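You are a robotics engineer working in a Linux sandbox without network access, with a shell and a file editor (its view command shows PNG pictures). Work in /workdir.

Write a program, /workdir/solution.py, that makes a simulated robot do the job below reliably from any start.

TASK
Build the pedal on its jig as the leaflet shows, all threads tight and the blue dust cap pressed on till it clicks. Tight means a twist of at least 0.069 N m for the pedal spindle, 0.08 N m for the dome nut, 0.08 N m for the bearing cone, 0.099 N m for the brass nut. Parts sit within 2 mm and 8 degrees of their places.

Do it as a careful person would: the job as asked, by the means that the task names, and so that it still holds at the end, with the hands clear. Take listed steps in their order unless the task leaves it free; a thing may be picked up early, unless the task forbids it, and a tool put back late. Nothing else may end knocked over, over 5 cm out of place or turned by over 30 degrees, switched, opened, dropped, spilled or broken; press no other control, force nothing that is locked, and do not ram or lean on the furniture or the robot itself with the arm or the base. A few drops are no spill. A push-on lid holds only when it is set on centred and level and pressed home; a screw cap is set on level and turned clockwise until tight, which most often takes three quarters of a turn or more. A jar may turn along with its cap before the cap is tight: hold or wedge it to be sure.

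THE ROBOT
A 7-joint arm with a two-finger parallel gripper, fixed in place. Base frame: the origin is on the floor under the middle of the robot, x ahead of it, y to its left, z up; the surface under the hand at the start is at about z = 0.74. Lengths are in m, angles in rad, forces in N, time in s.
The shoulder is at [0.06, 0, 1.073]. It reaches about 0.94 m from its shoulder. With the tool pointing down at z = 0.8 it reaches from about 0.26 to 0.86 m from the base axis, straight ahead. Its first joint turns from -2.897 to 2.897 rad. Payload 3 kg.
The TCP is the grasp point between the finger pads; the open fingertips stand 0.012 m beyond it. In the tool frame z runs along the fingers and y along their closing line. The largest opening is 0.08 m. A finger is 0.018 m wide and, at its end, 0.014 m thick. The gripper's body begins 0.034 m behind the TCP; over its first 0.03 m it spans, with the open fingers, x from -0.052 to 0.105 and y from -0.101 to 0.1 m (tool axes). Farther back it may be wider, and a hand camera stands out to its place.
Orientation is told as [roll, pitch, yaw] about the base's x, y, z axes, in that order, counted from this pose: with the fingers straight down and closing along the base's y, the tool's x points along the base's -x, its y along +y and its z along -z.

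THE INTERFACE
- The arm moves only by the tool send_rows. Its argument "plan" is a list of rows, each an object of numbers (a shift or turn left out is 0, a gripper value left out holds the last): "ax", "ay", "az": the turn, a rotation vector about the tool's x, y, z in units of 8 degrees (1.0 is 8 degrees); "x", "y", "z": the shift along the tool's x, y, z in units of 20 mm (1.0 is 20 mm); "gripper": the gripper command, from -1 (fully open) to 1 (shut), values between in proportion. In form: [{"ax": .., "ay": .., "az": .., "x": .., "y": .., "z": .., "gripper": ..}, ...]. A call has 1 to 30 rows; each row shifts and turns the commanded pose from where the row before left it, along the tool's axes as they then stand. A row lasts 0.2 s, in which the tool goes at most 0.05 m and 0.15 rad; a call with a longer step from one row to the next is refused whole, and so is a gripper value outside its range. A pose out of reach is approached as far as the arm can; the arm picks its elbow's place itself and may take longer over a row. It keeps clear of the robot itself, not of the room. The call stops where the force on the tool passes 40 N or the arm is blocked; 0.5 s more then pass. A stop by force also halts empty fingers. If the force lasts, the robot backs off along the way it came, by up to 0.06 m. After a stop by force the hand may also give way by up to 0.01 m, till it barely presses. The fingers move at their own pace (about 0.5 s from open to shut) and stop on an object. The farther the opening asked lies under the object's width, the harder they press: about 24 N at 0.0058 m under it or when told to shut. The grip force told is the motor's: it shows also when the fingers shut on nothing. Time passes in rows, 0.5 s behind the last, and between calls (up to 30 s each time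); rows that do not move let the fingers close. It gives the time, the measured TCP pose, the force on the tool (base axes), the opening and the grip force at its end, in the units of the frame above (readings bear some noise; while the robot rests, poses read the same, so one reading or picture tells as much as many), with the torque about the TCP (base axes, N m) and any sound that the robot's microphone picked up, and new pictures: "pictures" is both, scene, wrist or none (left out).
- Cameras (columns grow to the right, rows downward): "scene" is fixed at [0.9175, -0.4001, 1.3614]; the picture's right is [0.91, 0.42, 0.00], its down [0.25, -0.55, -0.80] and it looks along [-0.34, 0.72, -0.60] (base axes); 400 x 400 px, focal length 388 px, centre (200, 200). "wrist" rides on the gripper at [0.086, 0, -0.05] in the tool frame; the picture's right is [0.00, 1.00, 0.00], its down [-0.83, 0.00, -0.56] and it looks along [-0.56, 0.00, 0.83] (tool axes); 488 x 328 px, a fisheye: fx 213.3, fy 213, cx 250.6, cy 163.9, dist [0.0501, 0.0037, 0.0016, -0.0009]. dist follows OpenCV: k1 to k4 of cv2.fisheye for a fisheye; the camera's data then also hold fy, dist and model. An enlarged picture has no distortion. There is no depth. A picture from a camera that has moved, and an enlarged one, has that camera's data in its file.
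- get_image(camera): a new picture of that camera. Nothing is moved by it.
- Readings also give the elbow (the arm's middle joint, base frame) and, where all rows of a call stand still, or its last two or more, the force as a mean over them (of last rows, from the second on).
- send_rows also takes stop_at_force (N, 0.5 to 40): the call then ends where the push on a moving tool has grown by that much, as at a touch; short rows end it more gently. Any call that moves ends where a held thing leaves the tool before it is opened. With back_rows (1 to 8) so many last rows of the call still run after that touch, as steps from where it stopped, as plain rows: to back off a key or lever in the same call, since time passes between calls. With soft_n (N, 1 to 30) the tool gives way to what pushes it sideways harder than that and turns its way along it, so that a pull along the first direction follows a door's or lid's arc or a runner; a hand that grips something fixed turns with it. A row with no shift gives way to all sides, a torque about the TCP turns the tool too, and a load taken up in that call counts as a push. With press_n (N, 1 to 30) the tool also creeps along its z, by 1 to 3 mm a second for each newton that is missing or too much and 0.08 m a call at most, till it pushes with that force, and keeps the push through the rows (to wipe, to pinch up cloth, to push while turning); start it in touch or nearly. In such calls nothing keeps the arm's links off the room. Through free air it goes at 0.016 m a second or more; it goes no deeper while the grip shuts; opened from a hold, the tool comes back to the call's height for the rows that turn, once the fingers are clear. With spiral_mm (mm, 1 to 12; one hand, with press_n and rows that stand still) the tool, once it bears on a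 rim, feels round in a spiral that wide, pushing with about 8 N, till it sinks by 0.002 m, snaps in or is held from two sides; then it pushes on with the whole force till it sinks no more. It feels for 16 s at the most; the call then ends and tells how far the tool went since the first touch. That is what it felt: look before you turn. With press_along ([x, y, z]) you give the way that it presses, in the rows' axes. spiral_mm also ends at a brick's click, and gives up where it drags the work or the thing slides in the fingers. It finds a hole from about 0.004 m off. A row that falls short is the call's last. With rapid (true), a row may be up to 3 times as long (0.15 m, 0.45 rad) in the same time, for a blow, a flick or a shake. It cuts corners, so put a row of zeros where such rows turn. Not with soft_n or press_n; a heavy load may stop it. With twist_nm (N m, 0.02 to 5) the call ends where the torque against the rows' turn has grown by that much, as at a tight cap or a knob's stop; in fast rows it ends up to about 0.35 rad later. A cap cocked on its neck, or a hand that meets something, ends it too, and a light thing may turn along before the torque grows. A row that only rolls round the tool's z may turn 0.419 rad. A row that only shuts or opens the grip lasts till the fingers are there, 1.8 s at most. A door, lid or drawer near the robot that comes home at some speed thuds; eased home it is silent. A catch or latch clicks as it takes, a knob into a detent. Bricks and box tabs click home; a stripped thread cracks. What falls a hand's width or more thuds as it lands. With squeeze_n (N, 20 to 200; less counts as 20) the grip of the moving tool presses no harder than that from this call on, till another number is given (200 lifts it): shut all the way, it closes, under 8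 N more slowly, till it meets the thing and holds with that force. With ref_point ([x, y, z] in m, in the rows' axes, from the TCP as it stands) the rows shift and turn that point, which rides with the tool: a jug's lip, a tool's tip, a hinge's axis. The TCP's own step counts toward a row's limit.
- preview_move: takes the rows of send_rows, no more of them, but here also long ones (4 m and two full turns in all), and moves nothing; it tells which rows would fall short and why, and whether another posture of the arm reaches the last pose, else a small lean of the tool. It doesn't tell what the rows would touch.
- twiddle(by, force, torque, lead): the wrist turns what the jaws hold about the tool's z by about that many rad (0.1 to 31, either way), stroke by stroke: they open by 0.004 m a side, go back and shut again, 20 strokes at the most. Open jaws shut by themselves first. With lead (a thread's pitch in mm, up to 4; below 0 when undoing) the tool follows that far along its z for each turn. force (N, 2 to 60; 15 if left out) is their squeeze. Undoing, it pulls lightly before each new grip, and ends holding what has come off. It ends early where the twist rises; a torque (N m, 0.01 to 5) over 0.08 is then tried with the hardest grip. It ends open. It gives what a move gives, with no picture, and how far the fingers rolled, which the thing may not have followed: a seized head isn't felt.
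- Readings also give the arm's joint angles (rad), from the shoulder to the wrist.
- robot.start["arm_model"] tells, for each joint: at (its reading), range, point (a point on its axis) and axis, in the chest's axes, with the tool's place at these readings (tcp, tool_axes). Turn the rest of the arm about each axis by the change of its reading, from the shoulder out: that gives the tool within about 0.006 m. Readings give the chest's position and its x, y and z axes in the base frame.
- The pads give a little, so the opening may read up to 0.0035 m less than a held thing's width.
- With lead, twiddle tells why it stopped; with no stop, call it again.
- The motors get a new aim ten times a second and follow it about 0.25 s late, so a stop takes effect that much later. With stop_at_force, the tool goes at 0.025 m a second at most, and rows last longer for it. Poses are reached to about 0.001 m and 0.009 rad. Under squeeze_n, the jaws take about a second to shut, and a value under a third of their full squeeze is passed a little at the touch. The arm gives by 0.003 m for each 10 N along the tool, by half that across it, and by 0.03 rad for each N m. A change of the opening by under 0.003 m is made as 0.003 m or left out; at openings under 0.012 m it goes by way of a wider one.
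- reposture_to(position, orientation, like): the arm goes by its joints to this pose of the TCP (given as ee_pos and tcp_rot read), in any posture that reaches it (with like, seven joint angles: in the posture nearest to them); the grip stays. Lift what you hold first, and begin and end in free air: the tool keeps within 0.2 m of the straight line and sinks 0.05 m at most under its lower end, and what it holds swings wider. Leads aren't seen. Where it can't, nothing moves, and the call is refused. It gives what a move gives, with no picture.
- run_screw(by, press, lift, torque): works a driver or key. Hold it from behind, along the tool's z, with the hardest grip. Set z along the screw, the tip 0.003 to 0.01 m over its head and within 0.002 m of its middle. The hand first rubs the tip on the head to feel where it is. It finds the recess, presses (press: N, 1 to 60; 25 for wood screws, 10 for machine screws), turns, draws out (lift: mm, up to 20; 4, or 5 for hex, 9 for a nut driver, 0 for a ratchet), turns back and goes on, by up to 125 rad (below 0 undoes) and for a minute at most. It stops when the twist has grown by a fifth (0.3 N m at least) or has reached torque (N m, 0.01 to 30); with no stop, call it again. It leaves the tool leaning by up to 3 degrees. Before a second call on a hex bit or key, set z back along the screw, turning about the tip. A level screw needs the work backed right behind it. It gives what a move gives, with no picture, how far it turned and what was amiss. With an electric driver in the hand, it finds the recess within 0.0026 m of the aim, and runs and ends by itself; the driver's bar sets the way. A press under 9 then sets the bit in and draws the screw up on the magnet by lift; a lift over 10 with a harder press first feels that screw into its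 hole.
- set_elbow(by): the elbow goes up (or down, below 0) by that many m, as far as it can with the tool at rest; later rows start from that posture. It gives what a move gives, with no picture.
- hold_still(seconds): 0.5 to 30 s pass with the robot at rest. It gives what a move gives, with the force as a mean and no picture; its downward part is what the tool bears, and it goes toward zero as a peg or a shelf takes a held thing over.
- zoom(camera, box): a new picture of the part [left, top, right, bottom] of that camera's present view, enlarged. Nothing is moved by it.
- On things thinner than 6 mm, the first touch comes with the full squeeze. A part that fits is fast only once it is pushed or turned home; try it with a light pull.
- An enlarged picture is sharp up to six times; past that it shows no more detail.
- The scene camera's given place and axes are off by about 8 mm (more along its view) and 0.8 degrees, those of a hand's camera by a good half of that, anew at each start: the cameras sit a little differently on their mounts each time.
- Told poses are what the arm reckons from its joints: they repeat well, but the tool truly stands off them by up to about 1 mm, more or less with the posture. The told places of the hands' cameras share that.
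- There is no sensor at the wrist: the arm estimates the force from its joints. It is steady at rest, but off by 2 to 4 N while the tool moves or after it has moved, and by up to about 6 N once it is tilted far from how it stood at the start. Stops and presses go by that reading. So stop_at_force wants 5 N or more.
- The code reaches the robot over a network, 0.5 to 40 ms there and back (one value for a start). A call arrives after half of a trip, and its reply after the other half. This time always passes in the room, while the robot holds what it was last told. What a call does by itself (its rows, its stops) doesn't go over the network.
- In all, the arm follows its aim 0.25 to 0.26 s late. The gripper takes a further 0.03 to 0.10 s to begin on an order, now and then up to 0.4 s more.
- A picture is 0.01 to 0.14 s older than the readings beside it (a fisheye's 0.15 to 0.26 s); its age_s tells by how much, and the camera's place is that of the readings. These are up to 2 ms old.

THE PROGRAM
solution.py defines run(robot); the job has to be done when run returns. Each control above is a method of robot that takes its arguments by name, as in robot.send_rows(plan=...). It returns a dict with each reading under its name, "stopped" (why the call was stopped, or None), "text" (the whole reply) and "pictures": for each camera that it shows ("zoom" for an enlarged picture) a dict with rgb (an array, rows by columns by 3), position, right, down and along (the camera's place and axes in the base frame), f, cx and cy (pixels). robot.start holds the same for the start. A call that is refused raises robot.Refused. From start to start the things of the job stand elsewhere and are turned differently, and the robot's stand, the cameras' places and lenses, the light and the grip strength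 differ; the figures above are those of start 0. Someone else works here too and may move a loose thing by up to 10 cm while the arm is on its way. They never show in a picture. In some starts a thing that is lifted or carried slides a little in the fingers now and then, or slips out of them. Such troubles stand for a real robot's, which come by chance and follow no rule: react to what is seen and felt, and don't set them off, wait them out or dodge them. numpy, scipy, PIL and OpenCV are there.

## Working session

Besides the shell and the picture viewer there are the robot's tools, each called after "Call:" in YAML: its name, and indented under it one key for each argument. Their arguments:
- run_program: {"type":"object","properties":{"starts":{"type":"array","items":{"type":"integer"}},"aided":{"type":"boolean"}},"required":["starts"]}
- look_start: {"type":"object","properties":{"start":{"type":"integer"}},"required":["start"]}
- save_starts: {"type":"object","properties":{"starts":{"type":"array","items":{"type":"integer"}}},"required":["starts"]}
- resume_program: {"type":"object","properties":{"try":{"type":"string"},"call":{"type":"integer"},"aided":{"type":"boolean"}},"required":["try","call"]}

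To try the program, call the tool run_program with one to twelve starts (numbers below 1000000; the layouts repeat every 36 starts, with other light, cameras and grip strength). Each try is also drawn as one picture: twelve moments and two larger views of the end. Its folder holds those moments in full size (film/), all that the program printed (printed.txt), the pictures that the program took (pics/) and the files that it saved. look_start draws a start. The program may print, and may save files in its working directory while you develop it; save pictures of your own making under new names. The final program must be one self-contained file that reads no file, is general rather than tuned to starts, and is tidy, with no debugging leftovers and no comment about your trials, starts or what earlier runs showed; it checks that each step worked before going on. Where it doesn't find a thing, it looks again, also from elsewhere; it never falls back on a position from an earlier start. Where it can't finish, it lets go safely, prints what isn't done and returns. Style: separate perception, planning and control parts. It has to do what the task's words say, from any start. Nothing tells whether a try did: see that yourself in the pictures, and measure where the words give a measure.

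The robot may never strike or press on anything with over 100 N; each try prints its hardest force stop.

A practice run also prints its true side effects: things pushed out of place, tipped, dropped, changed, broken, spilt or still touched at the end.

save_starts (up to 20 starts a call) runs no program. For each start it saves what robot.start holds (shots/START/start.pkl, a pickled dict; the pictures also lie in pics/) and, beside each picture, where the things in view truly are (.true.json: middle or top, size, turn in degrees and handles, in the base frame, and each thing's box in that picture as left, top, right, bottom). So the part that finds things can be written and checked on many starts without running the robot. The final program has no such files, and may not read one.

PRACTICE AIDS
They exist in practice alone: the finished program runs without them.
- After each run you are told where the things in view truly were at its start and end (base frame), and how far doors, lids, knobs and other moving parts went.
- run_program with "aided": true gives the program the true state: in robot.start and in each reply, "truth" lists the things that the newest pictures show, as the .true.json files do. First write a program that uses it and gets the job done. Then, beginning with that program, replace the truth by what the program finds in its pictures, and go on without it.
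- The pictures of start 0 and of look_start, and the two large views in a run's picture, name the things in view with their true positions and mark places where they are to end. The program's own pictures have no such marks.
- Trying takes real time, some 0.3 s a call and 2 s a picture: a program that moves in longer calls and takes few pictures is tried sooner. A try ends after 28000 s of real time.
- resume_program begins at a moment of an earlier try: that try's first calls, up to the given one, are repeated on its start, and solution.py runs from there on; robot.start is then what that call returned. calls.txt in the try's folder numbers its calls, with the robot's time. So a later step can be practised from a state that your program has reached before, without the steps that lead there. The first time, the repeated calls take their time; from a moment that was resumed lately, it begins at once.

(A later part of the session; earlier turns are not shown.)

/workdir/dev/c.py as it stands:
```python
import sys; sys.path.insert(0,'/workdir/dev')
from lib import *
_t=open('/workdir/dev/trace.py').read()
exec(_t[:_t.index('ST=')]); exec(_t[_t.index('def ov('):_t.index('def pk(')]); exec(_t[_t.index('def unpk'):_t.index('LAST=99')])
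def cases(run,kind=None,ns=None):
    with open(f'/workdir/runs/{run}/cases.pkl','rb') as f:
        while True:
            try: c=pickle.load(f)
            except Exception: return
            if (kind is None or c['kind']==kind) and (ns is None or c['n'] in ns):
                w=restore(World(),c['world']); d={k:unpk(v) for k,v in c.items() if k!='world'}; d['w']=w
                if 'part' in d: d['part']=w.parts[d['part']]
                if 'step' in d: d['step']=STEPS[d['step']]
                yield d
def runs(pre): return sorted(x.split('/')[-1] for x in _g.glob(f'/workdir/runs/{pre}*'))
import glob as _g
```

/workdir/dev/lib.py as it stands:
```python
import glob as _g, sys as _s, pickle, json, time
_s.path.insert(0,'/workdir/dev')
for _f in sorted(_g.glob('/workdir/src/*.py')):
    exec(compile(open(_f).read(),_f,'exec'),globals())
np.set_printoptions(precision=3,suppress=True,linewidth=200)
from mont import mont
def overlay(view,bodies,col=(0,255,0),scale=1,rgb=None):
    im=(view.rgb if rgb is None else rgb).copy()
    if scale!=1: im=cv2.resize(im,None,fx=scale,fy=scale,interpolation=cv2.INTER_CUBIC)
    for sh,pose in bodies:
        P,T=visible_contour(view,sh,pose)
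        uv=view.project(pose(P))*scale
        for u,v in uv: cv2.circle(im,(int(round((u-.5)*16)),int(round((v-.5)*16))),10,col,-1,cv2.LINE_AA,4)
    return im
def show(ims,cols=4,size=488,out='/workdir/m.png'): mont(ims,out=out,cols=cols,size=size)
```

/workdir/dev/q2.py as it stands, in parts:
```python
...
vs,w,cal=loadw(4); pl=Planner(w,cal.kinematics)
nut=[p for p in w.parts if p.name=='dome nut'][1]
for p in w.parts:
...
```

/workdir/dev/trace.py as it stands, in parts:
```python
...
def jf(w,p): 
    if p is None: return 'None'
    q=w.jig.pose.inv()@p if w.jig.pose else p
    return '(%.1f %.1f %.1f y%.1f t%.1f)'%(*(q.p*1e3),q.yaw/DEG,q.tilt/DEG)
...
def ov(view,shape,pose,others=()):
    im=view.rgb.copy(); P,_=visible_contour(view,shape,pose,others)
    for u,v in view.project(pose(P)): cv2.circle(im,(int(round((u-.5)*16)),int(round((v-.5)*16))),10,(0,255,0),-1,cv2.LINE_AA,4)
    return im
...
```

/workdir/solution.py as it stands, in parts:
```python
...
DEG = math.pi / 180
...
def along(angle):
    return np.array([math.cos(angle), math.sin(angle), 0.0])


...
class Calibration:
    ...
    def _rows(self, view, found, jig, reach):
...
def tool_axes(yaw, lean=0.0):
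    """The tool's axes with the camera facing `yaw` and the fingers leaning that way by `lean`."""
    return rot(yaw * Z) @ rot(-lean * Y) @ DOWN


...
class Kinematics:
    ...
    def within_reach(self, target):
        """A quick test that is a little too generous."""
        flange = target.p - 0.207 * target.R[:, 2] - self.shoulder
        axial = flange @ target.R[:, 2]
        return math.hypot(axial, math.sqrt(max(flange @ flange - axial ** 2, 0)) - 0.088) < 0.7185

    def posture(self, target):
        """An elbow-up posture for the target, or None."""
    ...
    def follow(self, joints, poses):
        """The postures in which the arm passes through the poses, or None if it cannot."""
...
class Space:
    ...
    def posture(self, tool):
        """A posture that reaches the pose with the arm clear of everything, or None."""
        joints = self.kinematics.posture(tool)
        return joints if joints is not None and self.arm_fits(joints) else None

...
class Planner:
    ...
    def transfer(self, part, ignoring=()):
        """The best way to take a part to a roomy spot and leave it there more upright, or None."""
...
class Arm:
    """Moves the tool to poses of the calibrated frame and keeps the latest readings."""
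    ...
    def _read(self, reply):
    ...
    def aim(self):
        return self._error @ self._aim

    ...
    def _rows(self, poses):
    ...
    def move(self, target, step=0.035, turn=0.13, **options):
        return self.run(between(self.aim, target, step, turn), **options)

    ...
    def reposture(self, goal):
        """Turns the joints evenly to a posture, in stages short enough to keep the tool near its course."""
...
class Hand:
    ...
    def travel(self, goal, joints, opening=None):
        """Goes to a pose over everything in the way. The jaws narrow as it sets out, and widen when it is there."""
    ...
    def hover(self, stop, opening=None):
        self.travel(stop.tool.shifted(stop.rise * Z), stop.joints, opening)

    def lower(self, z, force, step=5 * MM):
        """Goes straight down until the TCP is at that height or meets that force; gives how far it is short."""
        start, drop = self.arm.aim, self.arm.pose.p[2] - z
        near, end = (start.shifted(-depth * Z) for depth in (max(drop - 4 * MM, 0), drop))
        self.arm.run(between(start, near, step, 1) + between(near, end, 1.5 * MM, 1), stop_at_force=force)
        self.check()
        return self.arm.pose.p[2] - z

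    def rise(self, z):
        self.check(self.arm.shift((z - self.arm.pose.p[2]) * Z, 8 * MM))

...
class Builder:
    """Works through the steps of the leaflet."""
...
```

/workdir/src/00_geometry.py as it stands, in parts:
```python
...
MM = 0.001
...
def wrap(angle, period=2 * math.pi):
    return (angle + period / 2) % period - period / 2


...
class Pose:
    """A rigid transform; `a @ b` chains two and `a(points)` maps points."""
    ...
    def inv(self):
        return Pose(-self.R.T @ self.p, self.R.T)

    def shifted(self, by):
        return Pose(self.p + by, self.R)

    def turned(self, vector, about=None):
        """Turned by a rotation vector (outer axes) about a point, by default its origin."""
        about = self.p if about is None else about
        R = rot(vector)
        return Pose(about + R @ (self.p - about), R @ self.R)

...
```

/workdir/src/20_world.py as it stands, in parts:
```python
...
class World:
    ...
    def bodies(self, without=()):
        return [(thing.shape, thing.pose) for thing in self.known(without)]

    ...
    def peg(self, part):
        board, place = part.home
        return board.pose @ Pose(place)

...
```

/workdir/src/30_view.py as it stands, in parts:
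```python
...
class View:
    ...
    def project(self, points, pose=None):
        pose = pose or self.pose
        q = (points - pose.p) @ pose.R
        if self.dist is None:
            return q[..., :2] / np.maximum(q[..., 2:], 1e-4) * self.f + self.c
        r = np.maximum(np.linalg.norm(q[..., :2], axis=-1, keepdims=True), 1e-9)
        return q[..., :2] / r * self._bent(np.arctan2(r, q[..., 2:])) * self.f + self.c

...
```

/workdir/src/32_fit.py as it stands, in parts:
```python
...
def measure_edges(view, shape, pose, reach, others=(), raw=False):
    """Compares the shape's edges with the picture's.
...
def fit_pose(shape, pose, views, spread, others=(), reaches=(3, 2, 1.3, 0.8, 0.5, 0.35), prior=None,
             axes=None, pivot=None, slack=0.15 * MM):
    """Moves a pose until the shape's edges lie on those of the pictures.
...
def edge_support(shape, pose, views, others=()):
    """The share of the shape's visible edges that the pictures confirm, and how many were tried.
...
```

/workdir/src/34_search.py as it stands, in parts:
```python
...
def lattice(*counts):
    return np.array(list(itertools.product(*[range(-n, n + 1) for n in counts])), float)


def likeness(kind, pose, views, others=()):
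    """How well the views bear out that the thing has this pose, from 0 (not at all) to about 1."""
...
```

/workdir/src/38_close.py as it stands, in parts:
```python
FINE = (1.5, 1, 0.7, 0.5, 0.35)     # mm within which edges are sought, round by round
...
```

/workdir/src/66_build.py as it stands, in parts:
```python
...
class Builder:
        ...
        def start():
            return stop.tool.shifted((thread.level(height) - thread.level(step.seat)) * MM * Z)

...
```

View /workdir/m.png

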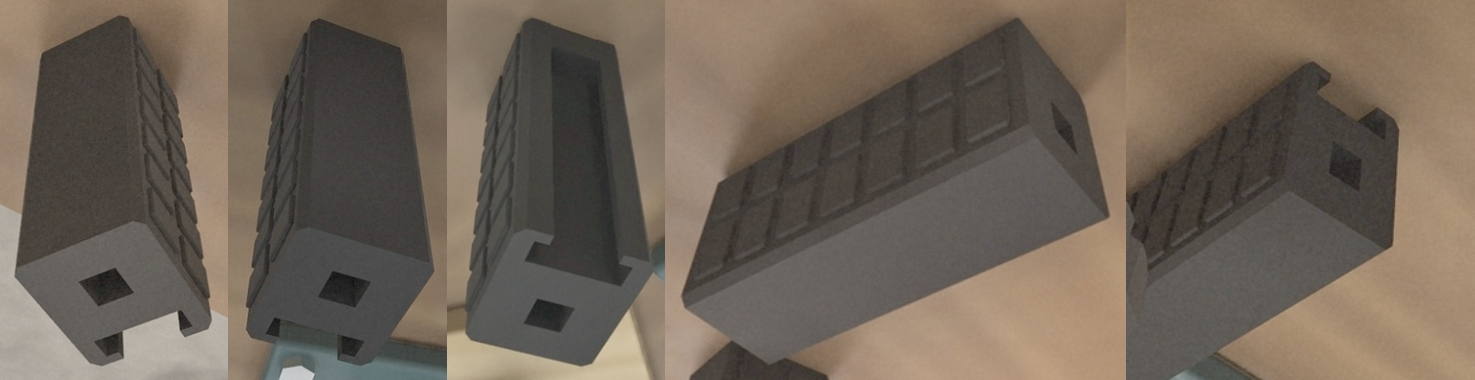

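```bash
cd /workdir; cat > dev/q3.py <<'E'
from c import *
def hits(shape,pose,views,others):
    H=[]
    for view in views:
        f=measure_edges(view,shape,pose,0.8*MM,others)
        if f:
            _,ways,offset,trust,pixel=f
            H.append(np.minimum(1,2.5*trust)*np.exp(-0.5*(offset/max(0.3*MM,0.7*pixel))**2))
    return np.concatenate(H)
M=[]
for run in runs('028')+runs('025'):
  for c in cases(run):
    if c['kind'] in('examine',) and c['part'].name=='block':
        w,p,vs=c['w'],c['part'],c['views']; others=w.bodies([p]); out=c['out']; sh=p.shape
        mid=(sh.low+sh.high)/2; row=[]
        for ax in (0*X,X,Y,Z):
            q=out@Pose().turned(math.pi*ax,mid)
            row.append((hits(sh,q,vs,others)-0.3).sum())
        M.append('%s#%d:%d'%(run[-2:],c['n'],row[0]-max(row[1:])))
print(' '.join(M))
print('cup plate as mate')
for run in runs('028'):
  last=None
  for c in cases(run):
    if c.get('part') is None or c['part'].name!='dome nut': continue
    w=c['w']
    if c['kind']=='hold' and len(c['views'])==2 and len(w.built)>=10:
        v=c['views'][1]; st=c['step']; cup=w.built[9]; p=c['part']
        others=w.bodies([cup])+[(p.shape,v.tool@c['out'])]
        base=w.jig.pose@Pose([0,0,0.137]); piv=np.array([st.x*MM,0,0.003])
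        fits=[fit_pose(cup.shape,base.shifted(s),[v],(1,1,0.05,0.3,0.3,2),others,FINE,pivot=piv) for s in 1.5*MM*lattice(1,1,0)@base.R.T]
        s,q=max(((edge_support(cup.shape,q,[v],others)[0],q) for q in fits),key=rating)
        print(run[-2:],c['n'],'s%.2f'%s,jf(w,q@Pose(piv)),end=' ')
        last=c
    elif c['kind']=='line' and last and len(c['views'])>=2:
        p=c['part']; vs=c['views']; others=w.bodies([p])
        fits=[fit_pose(p.shape,c['out'].shifted(s),vs,(2,2,2,1,1,10),others,FINE) for s in 1.5*MM*lattice(1,1,0)]
        s,q=max(((likeness(p.kind,q,vs,others)[0],q) for q in fits),key=rating); print(' -> nut s%.2f'%s,jf(w,q)); last=None
E
cd dev; timeout 550 python3 q3.py
```

```text
36#2:19 36#5:33 36#34:31 36#39:15 37#2:8 37#3:5 37#7:14 37#36:12 37#41:25 38#2:-17 38#6:0 38#7:1 38#9:14 38#12:19 38#49:17 38#54:17 48#2:17 48#6:13 48#38:25 48#45:20 50#2:14 50#5:32 50#6:12 50#9:33 50#46:30 50#57:33 54#30:21 54#35:35 55#33:26 55#38:14 89#35:32 89#40:32 t0#2:18 t0#3:28 t0#6:33 t0#36:33 t0#41:18 t0#42:31 t1#2:3 t1#3:7 t1#6:16 t1#36:25 t1#41:24 12#2:17 12#5:17 14#2:13 14#5:26 14#72:11 14#77:30 19#46:27 19#51:17 19#52:32 t2#69:23 t2#75:15
cup plate as mate
36 73 s0.90 (29.9 0.2 140.0 y0.2 t0.1)  -> nut s0.85 (29.7 0.8 145.4 y35.0 t0.2)
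36 81 s0.82 (-30.3 1.6 140.0 y-2.7 t0.3)  -> nut s0.83 (-30.1 1.7 145.3 y35.8 t0.2)
37 67 s0.90 (29.3 -0.6 140.0 y-0.2 t0.2)  -> nut s0.84 (29.9 0.5 145.5 y35.2 t0.3)
37 76 s0.46 (31.7 -0.7 140.0 y1.5 t0.1) 37 78 s0.44 (31.6 1.6 140.0 y-1.1 t0.2) 37 80 s0.41 (29.0 2.2 140.0 y1.3 t0.1) 37 82 s0.38 (28.4 -1.8 140.0 y1.4 t0.1)  -> nut s0.33 (28.8 12.5 145.2 y7.0 t13.0)
38 85 s0.95 (29.3 -0.5 140.0 y0.3 t0.2)  -> nut s0.81 (30.2 0.2 145.2 y30.3 t0.3)
38 95 s0.47 (28.4 -1.0 140.0 y0.9 t0.2)  -> nut s0.83 (29.6 0.6 139.6 y55.3 t0.2)
38 102 s0.51 (31.6 -0.3 140.0 y0.0 t0.1)  -> nut s0.73 (30.9 -0.7 139.7 y30.5 t0.6)
38 109 s0.54 (28.8 1.5 140.0 y0.7 t0.1)  -> nut s0.76 (30.0 -0.3 139.7 y36.7 t0.2)
38 117 s0.51 (28.8 0.0 140.0 y3.8 t0.2)  -> nut s0.71 (29.9 -1.4 140.1 y40.6 t0.4)
50 85 s0.87 (29.9 -0.3 140.0 y1.0 t0.0)  -> nut s0.85 (29.6 0.2 145.3 y34.5 t0.1)
54 67 s0.87 (30.0 -0.5 140.0 y-0.4 t0.1)  -> nut s0.79 (29.6 -0.7 145.3 y35.2 t0.2)
54 76 s0.85 (-30.1 1.8 140.0 y-2.9 t0.5)  -> nut s0.83 (-30.0 1.9 145.2 y35.2 t0.1)
89 68 s0.91 (30.2 -0.4 140.0 y-0.5 t0.1)  -> nut s0.82 (30.2 -0.0 145.2 y35.3 t0.3)
89 76 s0.79 (-29.9 0.9 140.0 y-2.2 t0.7)  -> nut s0.79 (-29.6 1.5 145.4 y35.5 t0.1)
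```

```bash
cd /workdir; sed -n '/== STEP 11/,$p' runs/028_start50/log.txt | cut -c1-150 | head -32; python3 - <<'E'
import pickle
s=pickle.load(open('/workdir/shots/0/start.pkl','rb')); print(s['arm_model']['range'])
E
```

```text
1001 631 == STEP 11 dome nut real 1354 cpu 81
1008 637  line #91 dome nut s0.20 (-29.6 -0.7 141.7 y51.2 t0.1) exp 139.3 0.8s
1012 640  line #92 dome nut s0.17 (-29.6 -0.8 136.3 y53.6 t0.1) exp 139.3 1.3s
1024 663 survey #93 1.1s cap (-6.2 -53.1 -0.9 y45.2 t1.7); dome nut (259.8 124.8 -0.2 y63.7 t4.8)
1033 666  look #94 dome nut s0.81 flat (258.8 124.1 1.4 y123.2 t0.2) moved 1.8 0.3s
1033 666  plan fitting dome nut NONE 0.0s
1033 666  plan fitting dome nut NONE 0.0s
1036 669  look #95 dome nut s0.77 flat (259.5 123.2 1.3 y123.4 t0.1) moved 1.2 0.3s
1036 669  plan transfer dome nut c10.0 w13 pad[-4  8] pick f-116 l-35 o16 > f164 l-25 z1 o23 0.4s
1045 674  conf #96 s0.70 alone 0.67/217 flat (259.8 124.5 0.6 y-116.5 t0.1) d [ 1.2  0.7 -0.7]
1047 676  align 2 [-0.2  0.1 -0.3] 0.2deg
1050 678 TROUBLE the jaws missed the dome nut o16.0 F0.0
1051 679 == STEP 11 dome nut real 1425 cpu 90
1061 684  look #97 dome nut s0.79 flat (261.3 124.3 1.4 y62.8 t0.1) moved 1.7 0.3s
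1061 684  plan fitting dome nut NONE 0.0s
1061 684  plan fitting dome nut NONE 0.0s
1063 687  look #98 dome nut s0.81 flat (261.3 124.6 1.2 y62.8 t0.2) moved 0.3 0.3s
1063 687  plan transfer dome nut c12.5 w13 pad[-4  8] pick f-117 l-35 o19 > f164 l-25 z1 o23 0.3s
1073 692  conf #99 s0.72 alone 0.65/217 flat (262.0 125.3 0.6 y-116.9 t0.1) d [ 1.  -0.  -0.6]
1075 694  align 2 [ 0.1 -0.1 -0.2] 0.3deg
1078 696 TROUBLE the jaws missed the dome nut o17.5 F0.1
1079 697 == STEP 11 dome nut real 1457 cpu 91
1089 702  look #100 dome nut s0.80 flat (261.3 124.6 1.3 y-117.2 t0.1) moved 1.2 0.3s
1089 702  plan fitting dome nut NONE 0.0s
1089 702  plan fitting dome nut NONE 0.0s
1091 705  look #101 dome nut s0.79 flat (261.2 124.7 1.3 y-117.3 t0.2) moved 0.1 0.3s
1091 705  plan transfer dome nut c16.5 w13 pad[-4  8] pick f-117 l-35 o19 > f164 l-25 z1 o23 0.4s
1101 710  conf #102 s0.79 alone 0.75/217 flat (262.0 125.3 0.4 y-117.0 t0.2) d [ 1.  -0.2 -0.9]
1103 712  align 2 [-0.3 -0.4 -0.5] 0.2deg
1106 714 TROUBLE the jaws missed the dome nut o18.5 F0.2
1107 715 == STEP 11 dome nut real 1487 cpu 92
1117 720  look #103 dome nut s0.81 flat (261.2 124.4 1.3 y-117.1 t0.2) moved 1.5 0.3s
[[-2.86234, 2.86234], [-1.72788, 1.72788], [-2.86234, 2.86234], [0.10472, 3.03687], [-2.86234, 2.86234], [-0.57596, 3.12414], [-3.64774, 2.07694]]
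```

```bash
cd /workdir; cp solution.py /tmp/sol_dev_old.py; cat > dev/t_reach.py <<'E'
def run(robot):
    arm=Arm(robot); K=arm.kinematics
    for bearing,lean,z in ((0.9,35,1.12),(0.0,35,0.80),(-0.6,0,0.80),(-0.6,50,0.78)):
        R=tool_axes(bearing+math.pi,-lean*DEG)
        arm.move(Pose(arm.aim.p*[1,1,0]+1.12*Z,arm.aim.R))
        at=lambda r,z:Pose(K.shoulder*[1,1,0]+r*along(bearing)+z*Z,R)
        rmax=max(r for r in np.arange(0.6,1.0,0.001) if K.within_reach(at(r,z)))
        arm.reposture(K.posture(at(rmax-0.1,1.12)))
        if z<1:
            rows,_=arm._rows([at(rmax-0.05,1.12),at(rmax-0.05,z)]+[at(rmax+d*MM,z) for d in range(-20,8,1)])
            t=robot.preview_move(plan=rows)['text']; print(bearing,lean,'rmax %.3f'%rmax,t[:700]); continue
        arm.move(at(rmax-0.03,z))
        for d in range(-20,8,3):
            rows,last=arm._rows([at(rmax+d*MM,z)]); r=arm._read(robot.send_rows(plan=rows)); arm._aim=last
            print(d,np.round((arm.pose.p-at(rmax+d*MM,z).p)*1e3,1),arm.joints[3],[l[:150] for l in r['text'].split('\n') if 'short' in l or 'reach' in l])
            if np.linalg.norm(arm.pose.p-at(rmax+d*MM,z).p)>3*MM: arm._aim=arm._told; break
        arm.move(at(rmax-0.1,z))
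E
cat src/*.py dev/t_reach.py > solution.py
```

```text
(no output)
```

Call:
run_program:
  starts: [17]

```text
start 17: the program ran to its end; ended at 28 s after 23 calls; force stops 0; side effects: none; picture: runs/029_start17/film.png
truly, at the start (base frame, m): red seal ring middle [0.272, 0.425, 0.766], turned -49.0 degrees; ball cage middle [0.312, 0.38, 0.764], turned -49.0 degrees; ball cage middle [0.352, 0.335, 0.764], turned -49.0 degrees; rod plate middle [0.535, 0.25, 0.783], turned 57.0 degrees; pedal barrel middle [0.471, 0.467, 0.785], turned -49.0 degrees; rubber block middle [0.468, 0.342, 0.775], turned -144.0 degrees; amber reflector middle [0.67, 0.257, 0.779], turned -45.0 degrees; rubber block middle [0.622, 0.046, 0.775], turned -105.0 degrees; amber reflector middle [0.711, 0.216, 0.779], turned -45.0 degrees; cup plate middle [0.351, 0.415, 0.767], turned -49.0 degrees; cone washer middle [0.668, 0.173, 0.763], turned -45.0 degrees; pedal spindle middle [0.414, 0.53, 0.816], turned -49.0 degrees; dome nut middle [0.817, 0.24, 0.756], turned -150.0 degrees; dome nut middle [0.689, 0.337, 0.746], turned -163.0 degrees; bearing cone middle [0.627, 0.214, 0.766], turned -45.0 degrees; brass nut middle [0.709, 0.132, 0.763], turned -45.0 degrees
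truly, at the end (base frame, m): red seal ring middle [0.272, 0.425, 0.766], turned -49.0 degrees; ball cage middle [0.352, 0.335, 0.764], turned -49.0 degrees; rod plate middle [0.535, 0.25, 0.783], turned 57.0 degrees; pedal barrel middle [0.471, 0.467, 0.785], turned -49.0 degrees; rubber block middle [0.468, 0.342, 0.775], turned -144.0 degrees; amber reflector middle [0.67, 0.257, 0.779], turned -45.0 degrees; rubber block middle [0.622, 0.046, 0.775], turned -105.0 degrees; amber reflector middle [0.711, 0.216, 0.779], turned -45.0 degrees; cup plate middle [0.351, 0.415, 0.767], turned -49.0 degrees; cone washer middle [0.668, 0.173, 0.763], turned -45.0 degrees; pedal spindle middle [0.414, 0.53, 0.816], turned -49.0 degrees; dome nut middle [0.817, 0.24, 0.756], turned -150.0 degrees; dome nut middle [0.689, 0.337, 0.746], turned -163.0 degrees; bearing cone middle [0.627, 0.214, 0.766], turned -45.0 degrees; brass nut middle [0.709, 0.132, 0.763], turned -45.0 degrees; blue dust cap middle [0.659, 0.378, 0.754], turned -74.0 degrees
-20 [-0.8 -0.3  0.5] 0.967 []
-17 [ 0.3 -0.3  0.1] 0.927 []
-14 [-0.7 -0.   0. ] 0.894 []
-11 [ 0.2 -0.1  0.2] 0.845 []
-8 [-0.4  0.1 -0.2] 0.805 []
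-5 [-0.6  0.1  0.8] 0.75 []
-2 [-0.2 -0.4  0.3] 0.688 []
1 [-0.4  0.1  0.8] 0.583 []
4 [-1.5 -1.5  0. ] 0.466 []
7 [-3.4 -3.9 -0.3] 0.468 ['out of reach, approached as far as the arm can: row 1 (row 1: the arm is stretched; short by 0.005 m and 0.0 rad)']
0.0 35 rmax 0.892 would fall short: row 28, 29, 30 (row 28: the arm is stretched; short by 0.004 m and 0.0 rad; no clear posture reaches the last pose from here)
-0.6 0 rmax 0.803 would fall short: row 28, 29, 30 (row 28: the arm is stretched; short by 0.004 m and 0.0 rad; no clear posture reaches the last pose from here; it does with the tool turned by [-0.297, -0.436, 0.0] rad about the base axes)
-0.6 50 rmax 0.896 would fall short: row 28, 29, 30 (row 28: the arm is stretched; short by 0.004 m and 0.0 rad; no clear posture reaches the last pose from here)
```

```bash
cd /workdir; cat > dev/t_reach.py <<'E'
import pickle
def unpk(x): return Pose(x[1],x[2]) if x else None
def run(robot):
    b=Builder(robot); arm,w,hand=b.arm,b.world,b.hand
    with open('/workdir/runs/028_start50/cases.pkl','rb') as f:
        while True:
            c=pickle.load(f)
            if c['n']==95: break
    d=c['world']; w.level,w.table=d['level'],d['table']; arm.calibration.values=d['cal']; arm._read(robot.start)
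    for t,p in zip([w.jig,w.leaflet]+w.boards+w.parts,d['poses']): t.pose=unpk(p)
    part=w.parts[c['part']]; part.pose=unpk(c['out']); plan=b.planner.transfer(part); st=plan.pick
    print('q',st.joints,arm.kinematics.follow(st.joints,[st.tool])[-1],'tool',st.tool.p,'cal',d['cal'])
    hand.travel(arm.aim.shifted(0.1*Z),arm.joints); hand.hover(st,0.03)
    old=robot.send_rows
    class R:
        def __getattr__(s,n): return getattr(robot,n)
        def send_rows(s,**k):
            r=old(**k); print([l[:200] for l in r['text'].split('\n') if l.startswith(('rows','out of','stopped','joint ang'))]); return r
    arm.robot=R()
    print('hover q',arm.joints); print('short',hand.lower(st.tool.p[2]+0.5*MM,12),arm.pose.p-st.tool.p); hand.rise(st.tool.p[2]+0.05)
E
cat src/*.py dev/t_reach.py > solution.py
```

```text
(no output)
```

Call:
run_program:
  starts: [50]

```text
start 50: the program ran to its end; ended at 17 s after 7 calls; force stops 0; side effects: none; picture: runs/030_start50/film.png
truly, at the start (base frame, m): red seal ring middle [0.378, 0.442, 0.766], turned -75.0 degrees; ball cage middle [0.394, 0.384, 0.764], turned -75.0 degrees; ball cage middle [0.409, 0.325, 0.764], turned -75.0 degrees; rod plate middle [0.516, 0.544, 0.783], turned -139.0 degrees; pedal barrel middle [0.574, 0.39, 0.785], turned -75.0 degrees; rubber block middle [0.692, 0.375, 0.775], turned -21.0 degrees; amber reflector middle [0.729, 0.197, 0.779], turned -45.0 degrees; rubber block middle [0.726, -0.061, 0.775], turned -59.0 degrees; amber reflector middle [0.77, 0.156, 0.779], turned -45.0 degrees; cup plate middle [0.444, 0.397, 0.767], turned -75.0 degrees; cone washer middle [0.728, 0.113, 0.763], turned -45.0 degrees; pedal spindle middle [0.552, 0.472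, 0.816], turned -75.0 degrees; bearing cone middle [0.687, 0.154, 0.766], turned -45.0 degrees; blue dust cap middle [0.605, 0.245, 0.754], turned -3.0 degrees; steel parts board middle [0.484, 0.408, 0.754], turned -75.0 degrees; folded yellow t-shirt middle [0.265, 0.612, 0.771], turned -44.0 degrees
truly, at the end (base frame, m): pedal barrel middle [0.574, 0.39, 0.785], turned -75.0 degrees; rubber block middle [0.726, -0.061, 0.775], turned -59.0 degrees; amber reflector middle [0.77, 0.156, 0.779], turned -45.0 degrees; cone washer middle [0.728, 0.113, 0.763], turned -45.0 degrees; dome nut middle [0.918, 0.182, 0.746], turned -104.0 degrees; dome nut middle [0.746, 0.334, 0.746], turned -140.0 degrees; bearing cone middle [0.687, 0.154, 0.766], turned -45.0 degrees; blue dust cap middle [0.605, 0.245, 0.754], turned -3.0 degrees; rubber parts board middle [0.756, 0.142, 0.753], turned -45.0 degrees; pedal leaflet middle [0.814, 0.494, 0.873], turned -43.0 degrees
q [ 0.19236903  1.37383684  0.03596626  0.82253638  0.12103759  0.33909781
 -3.37478917] [ 0.1938949   1.45256958  0.03553447  0.72829789  0.11817293  0.35457718
 -3.37257215] tool [0.9168328  0.18200851 0.75595665] cal [-2.73027466e-03 -1.68336670e-03  5.27082436e-03 -2.78903966e-03
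 -7.75461652e-04  6.20766129e-04  6.87376408e-05 -6.38447970e-04
 -1.73311949e-04 -2.44917734e-04 -3.70253518e-04]
hover q [ 0.164  1.375  0.086  0.824  0.031  0.339 -3.335]
['joint angles: [0.166, 1.45, 0.089, 0.735, 0.026, 0.351, -3.335]']
short 0.00032401773196222283 [-0.0001144  -0.00027311  0.00082402]
['joint angles: [0.154, 1.279, 0.096, 0.927, 0.014, 0.33, -3.321]']
```

```bash
cd /workdir; cat > dev/q5.py <<'E'
from c import *
def rel(w,p,q):
    r=w.peg(p).inv()@q; c=(r(p.shape.centre)-p.shape.centre)*1e3
    return '(%.1f %.1f %.1f y%.0f t%.1f)'%(*c,wrap(r.yaw,math.pi)/DEG,min(r.tilt,math.pi-r.tilt)/DEG)
ims=[]
for run in runs('028'):
  for c in cases(run):
    if c['kind']=='confirm' and c['part'].name=='reflector':
        w,p,vs=c['w'],c['part'],c['views']; others=w.bodies([p])
        fits=[fit_pose(p.shape,w.peg(p).shifted(s),vs,(1,1,0.2,0.7,0.7,1.5),others,FINE) for s in 1.5*MM*lattice(1,1,0)]
        s,q=max(((likeness(p.kind,q,vs,others)[0],q) for q in fits),key=rating)
        print(run[-2:],c['n'],len(vs),'old s%.2f'%likeness(p.kind,c['out'],vs,others)[0],rel(w,p,c['out']),'new s%.2f'%s,rel(w,p,q))
        if run[-2:] in('55','48') and len(ims)<4:
            for v in vs[-2:]:
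                im=ov(v,p.shape,q,others); px=v.project(q(p.shape.hull)); lo=np.maximum(px.min(0)-40,0).astype(int); hi=(px.max(0)+40).astype(int); im=im[lo[1]:hi[1],lo[0]:hi[0]]
                ims.append(cv2.resize(im,(int(400*im.shape[1]/im.shape[0]),400)))
cv2.imwrite('/workdir/m.png',np.hstack(ims)[...,::-1])
E
cd dev; python3 q5.py
```

```text
36 45 2 old s0.74 (0.3 -0.2 -0.5 y-1 t0.1) new s0.84 (0.3 -0.5 -0.2 y4 t0.2)
36 60 2 old s0.87 (0.4 -0.4 -0.4 y-2 t0.1) new s0.87 (0.3 -0.5 -0.3 y-2 t0.1)
37 47 2 old s0.88 (0.8 -0.3 -0.6 y-3 t0.3) new s0.85 (0.9 -0.3 -0.4 y-3 t0.6)
37 54 2 old s0.80 (0.4 -0.5 -0.3 y1 t0.2) new s0.82 (0.6 -0.6 -0.1 y-3 t0.2)
38 62 2 old s0.84 (0.6 -0.6 -0.6 y3 t0.1) new s0.81 (0.6 -0.6 -0.4 y3 t0.1)
38 72 3 old s0.85 (0.8 -0.7 -0.5 y-2 t0.1) new s0.86 (0.8 -0.7 -0.4 y-2 t0.1)
48 51 2 old s0.69 (0.7 -0.1 -0.2 y-1 t0.2) new s0.79 (0.4 -0.4 -0.2 y4 t0.3)
50 63 2 old s0.51 (7.3 -4.5 -5.6 y-8 t1.3) new s0.82 (1.0 -0.4 -0.2 y-1 t0.3)
50 65 3 old s0.77 (0.8 -0.5 -0.3 y-1 t0.3) new s0.81 (0.9 -0.5 -0.2 y-3 t0.4)
50 72 2 old s0.63 (1.2 -0.6 -0.2 y1 t0.2) new s0.67 (1.4 -0.6 -0.2 y1 t1.1)
54 41 2 old s0.88 (0.4 -0.2 -0.2 y-3 t0.1) new s0.85 (0.3 -0.2 -0.2 y-3 t0.1)
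54 54 2 old s0.91 (0.7 -0.0 -0.1 y1 t0.2) new s0.90 (0.7 -0.1 -0.1 y2 t0.2)
55 44 2 old s0.81 (0.6 -0.6 -0.6 y2 t0.0) new s0.81 (0.6 -0.6 -0.3 y2 t0.0)
55 67 2 old s0.64 (3.4 -1.9 -2.3 y-13 t0.2) new s0.86 (0.7 -0.8 -0.7 y-1 t0.5)
89 46 2 old s0.87 (0.3 -0.8 -0.8 y3 t0.1) new s0.82 (0.4 -0.8 -0.6 y3 t0.1)
89 55 2 old s0.83 (0.5 -0.7 -0.7 y-4 t0.1) new s0.77 (0.5 -0.6 -0.3 y-4 t0.2)
```

View /workdir/m.png

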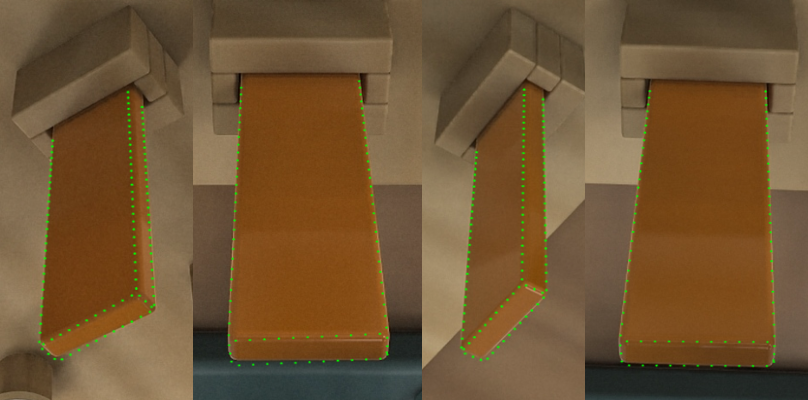

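```bash
cd /workdir; grep -n "def done" -A48 src/10_shape.py; grep -n "def steps" -A4 src/*.py
```

```text
71:    def done(self, halo=-0.06):
72-        """Ends the building. The solid hides what lies within `halo` of it."""
73-        self.edges = np.array(self.edges, float).reshape(-1, 6) * [MM, MM, MM, 1, 1, 1]
74-        self.limbs = np.array(self.limbs, float).reshape(-1, 5) * [MM, MM, MM, MM, 1]
75-        self.corners = [corners * MM for corners, _ in self.pieces]
76-        most = max(len(planes) for _, planes in self.pieces)
77-        self.planes = np.array([np.resize(planes, (most, 4)) for _, planes in self.pieces]) * [1, 1, 1, MM]
78-        points = np.vstack(self.corners + [self.edges[:, :3]])
79-        self.hull = points[ConvexHull(points).vertices]
80-        self.sample = self.hull[::1 + len(self.hull) // 24]
81-        self.low, self.high = points.min(0), points.max(0)
82-        self.centre = (self.low + self.high) / 2
83-        self.radius = np.linalg.norm(self.hull - self.centre, axis=1).max()
84-        self.halo = halo * MM
85-        return self
86-
87-    @functools.cached_property
88-    def skin(self):
89-        """Points spread over the solid's surface."""
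90-        gap = max(2.5 * MM, self.radius / 25)
91-        points = []
92-        for corners in self.corners:
93-            lower, upper = np.split(corners, 2)
94-            rings = [lower + t * (upper - lower) for t in steps(np.abs(upper - lower).max(), gap)]
95-            middle = upper.mean(0)
96-            rings += [middle + t * (upper - middle) for t in steps(np.abs(upper - middle).max(), 1.6 * gap)]
97-            for ring in rings:
98-                points += [a + np.outer(steps(np.linalg.norm(b - a), gap)[1:], b - a)
99-                           for a, b in zip(ring, np.roll(ring, -1, 0))]
100-        points = np.vstack(points)
101-        return points[np.unique(np.round(points / (0.6 * gap)), axis=0, return_index=True)[1]]
102-
103-    @functools.cached_property
104-    def core(self):
105-        """Points spread evenly through the solid."""
106-        points = np.random.default_rng(0).uniform(self.low, self.high, (1500, 3))
107-        return points[self.distance(points) < 0][:60]
108-
109-    def contour(self, eye):
110-        """Points and tangents of all edges and outlines, for an eye in the shape's frame."""
111-        points, tangents = [self.edges[:, :3]], [self.edges[:, 3:]]
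112-        centre, r, slope = self.limbs[:, :3], self.limbs[:, 3], self.limbs[:, 4]
113-        to_eye = eye - centre
114-        cosine = (r + slope * to_eye[:, 2]) / np.maximum(np.hypot(to_eye[:, 0], to_eye[:, 1]), 1e-9)
115-        ok = np.abs(cosine) < 0.97
116-        for side in (1, -1):
117-            t = np.arctan2(to_eye[ok, 1], to_eye[ok, 0]) + side * np.arccos(cosine[ok])
118-            out = np.stack([np.cos(t), np.sin(t), 0 * t], 1)
119-            points.append(centre[ok] + r[ok, None] * out)
src/10_shape.py:140:def steps(length, gap):
src/10_shape.py-141-    """Even shares from 0 to 1 of a length, at most `gap` apart."""
src/10_shape.py-142-    return np.linspace(0, 1, 1 + max(1, math.ceil(length / gap - 1e-9)))
src/10_shape.py-143-
src/10_shape.py-144-
```

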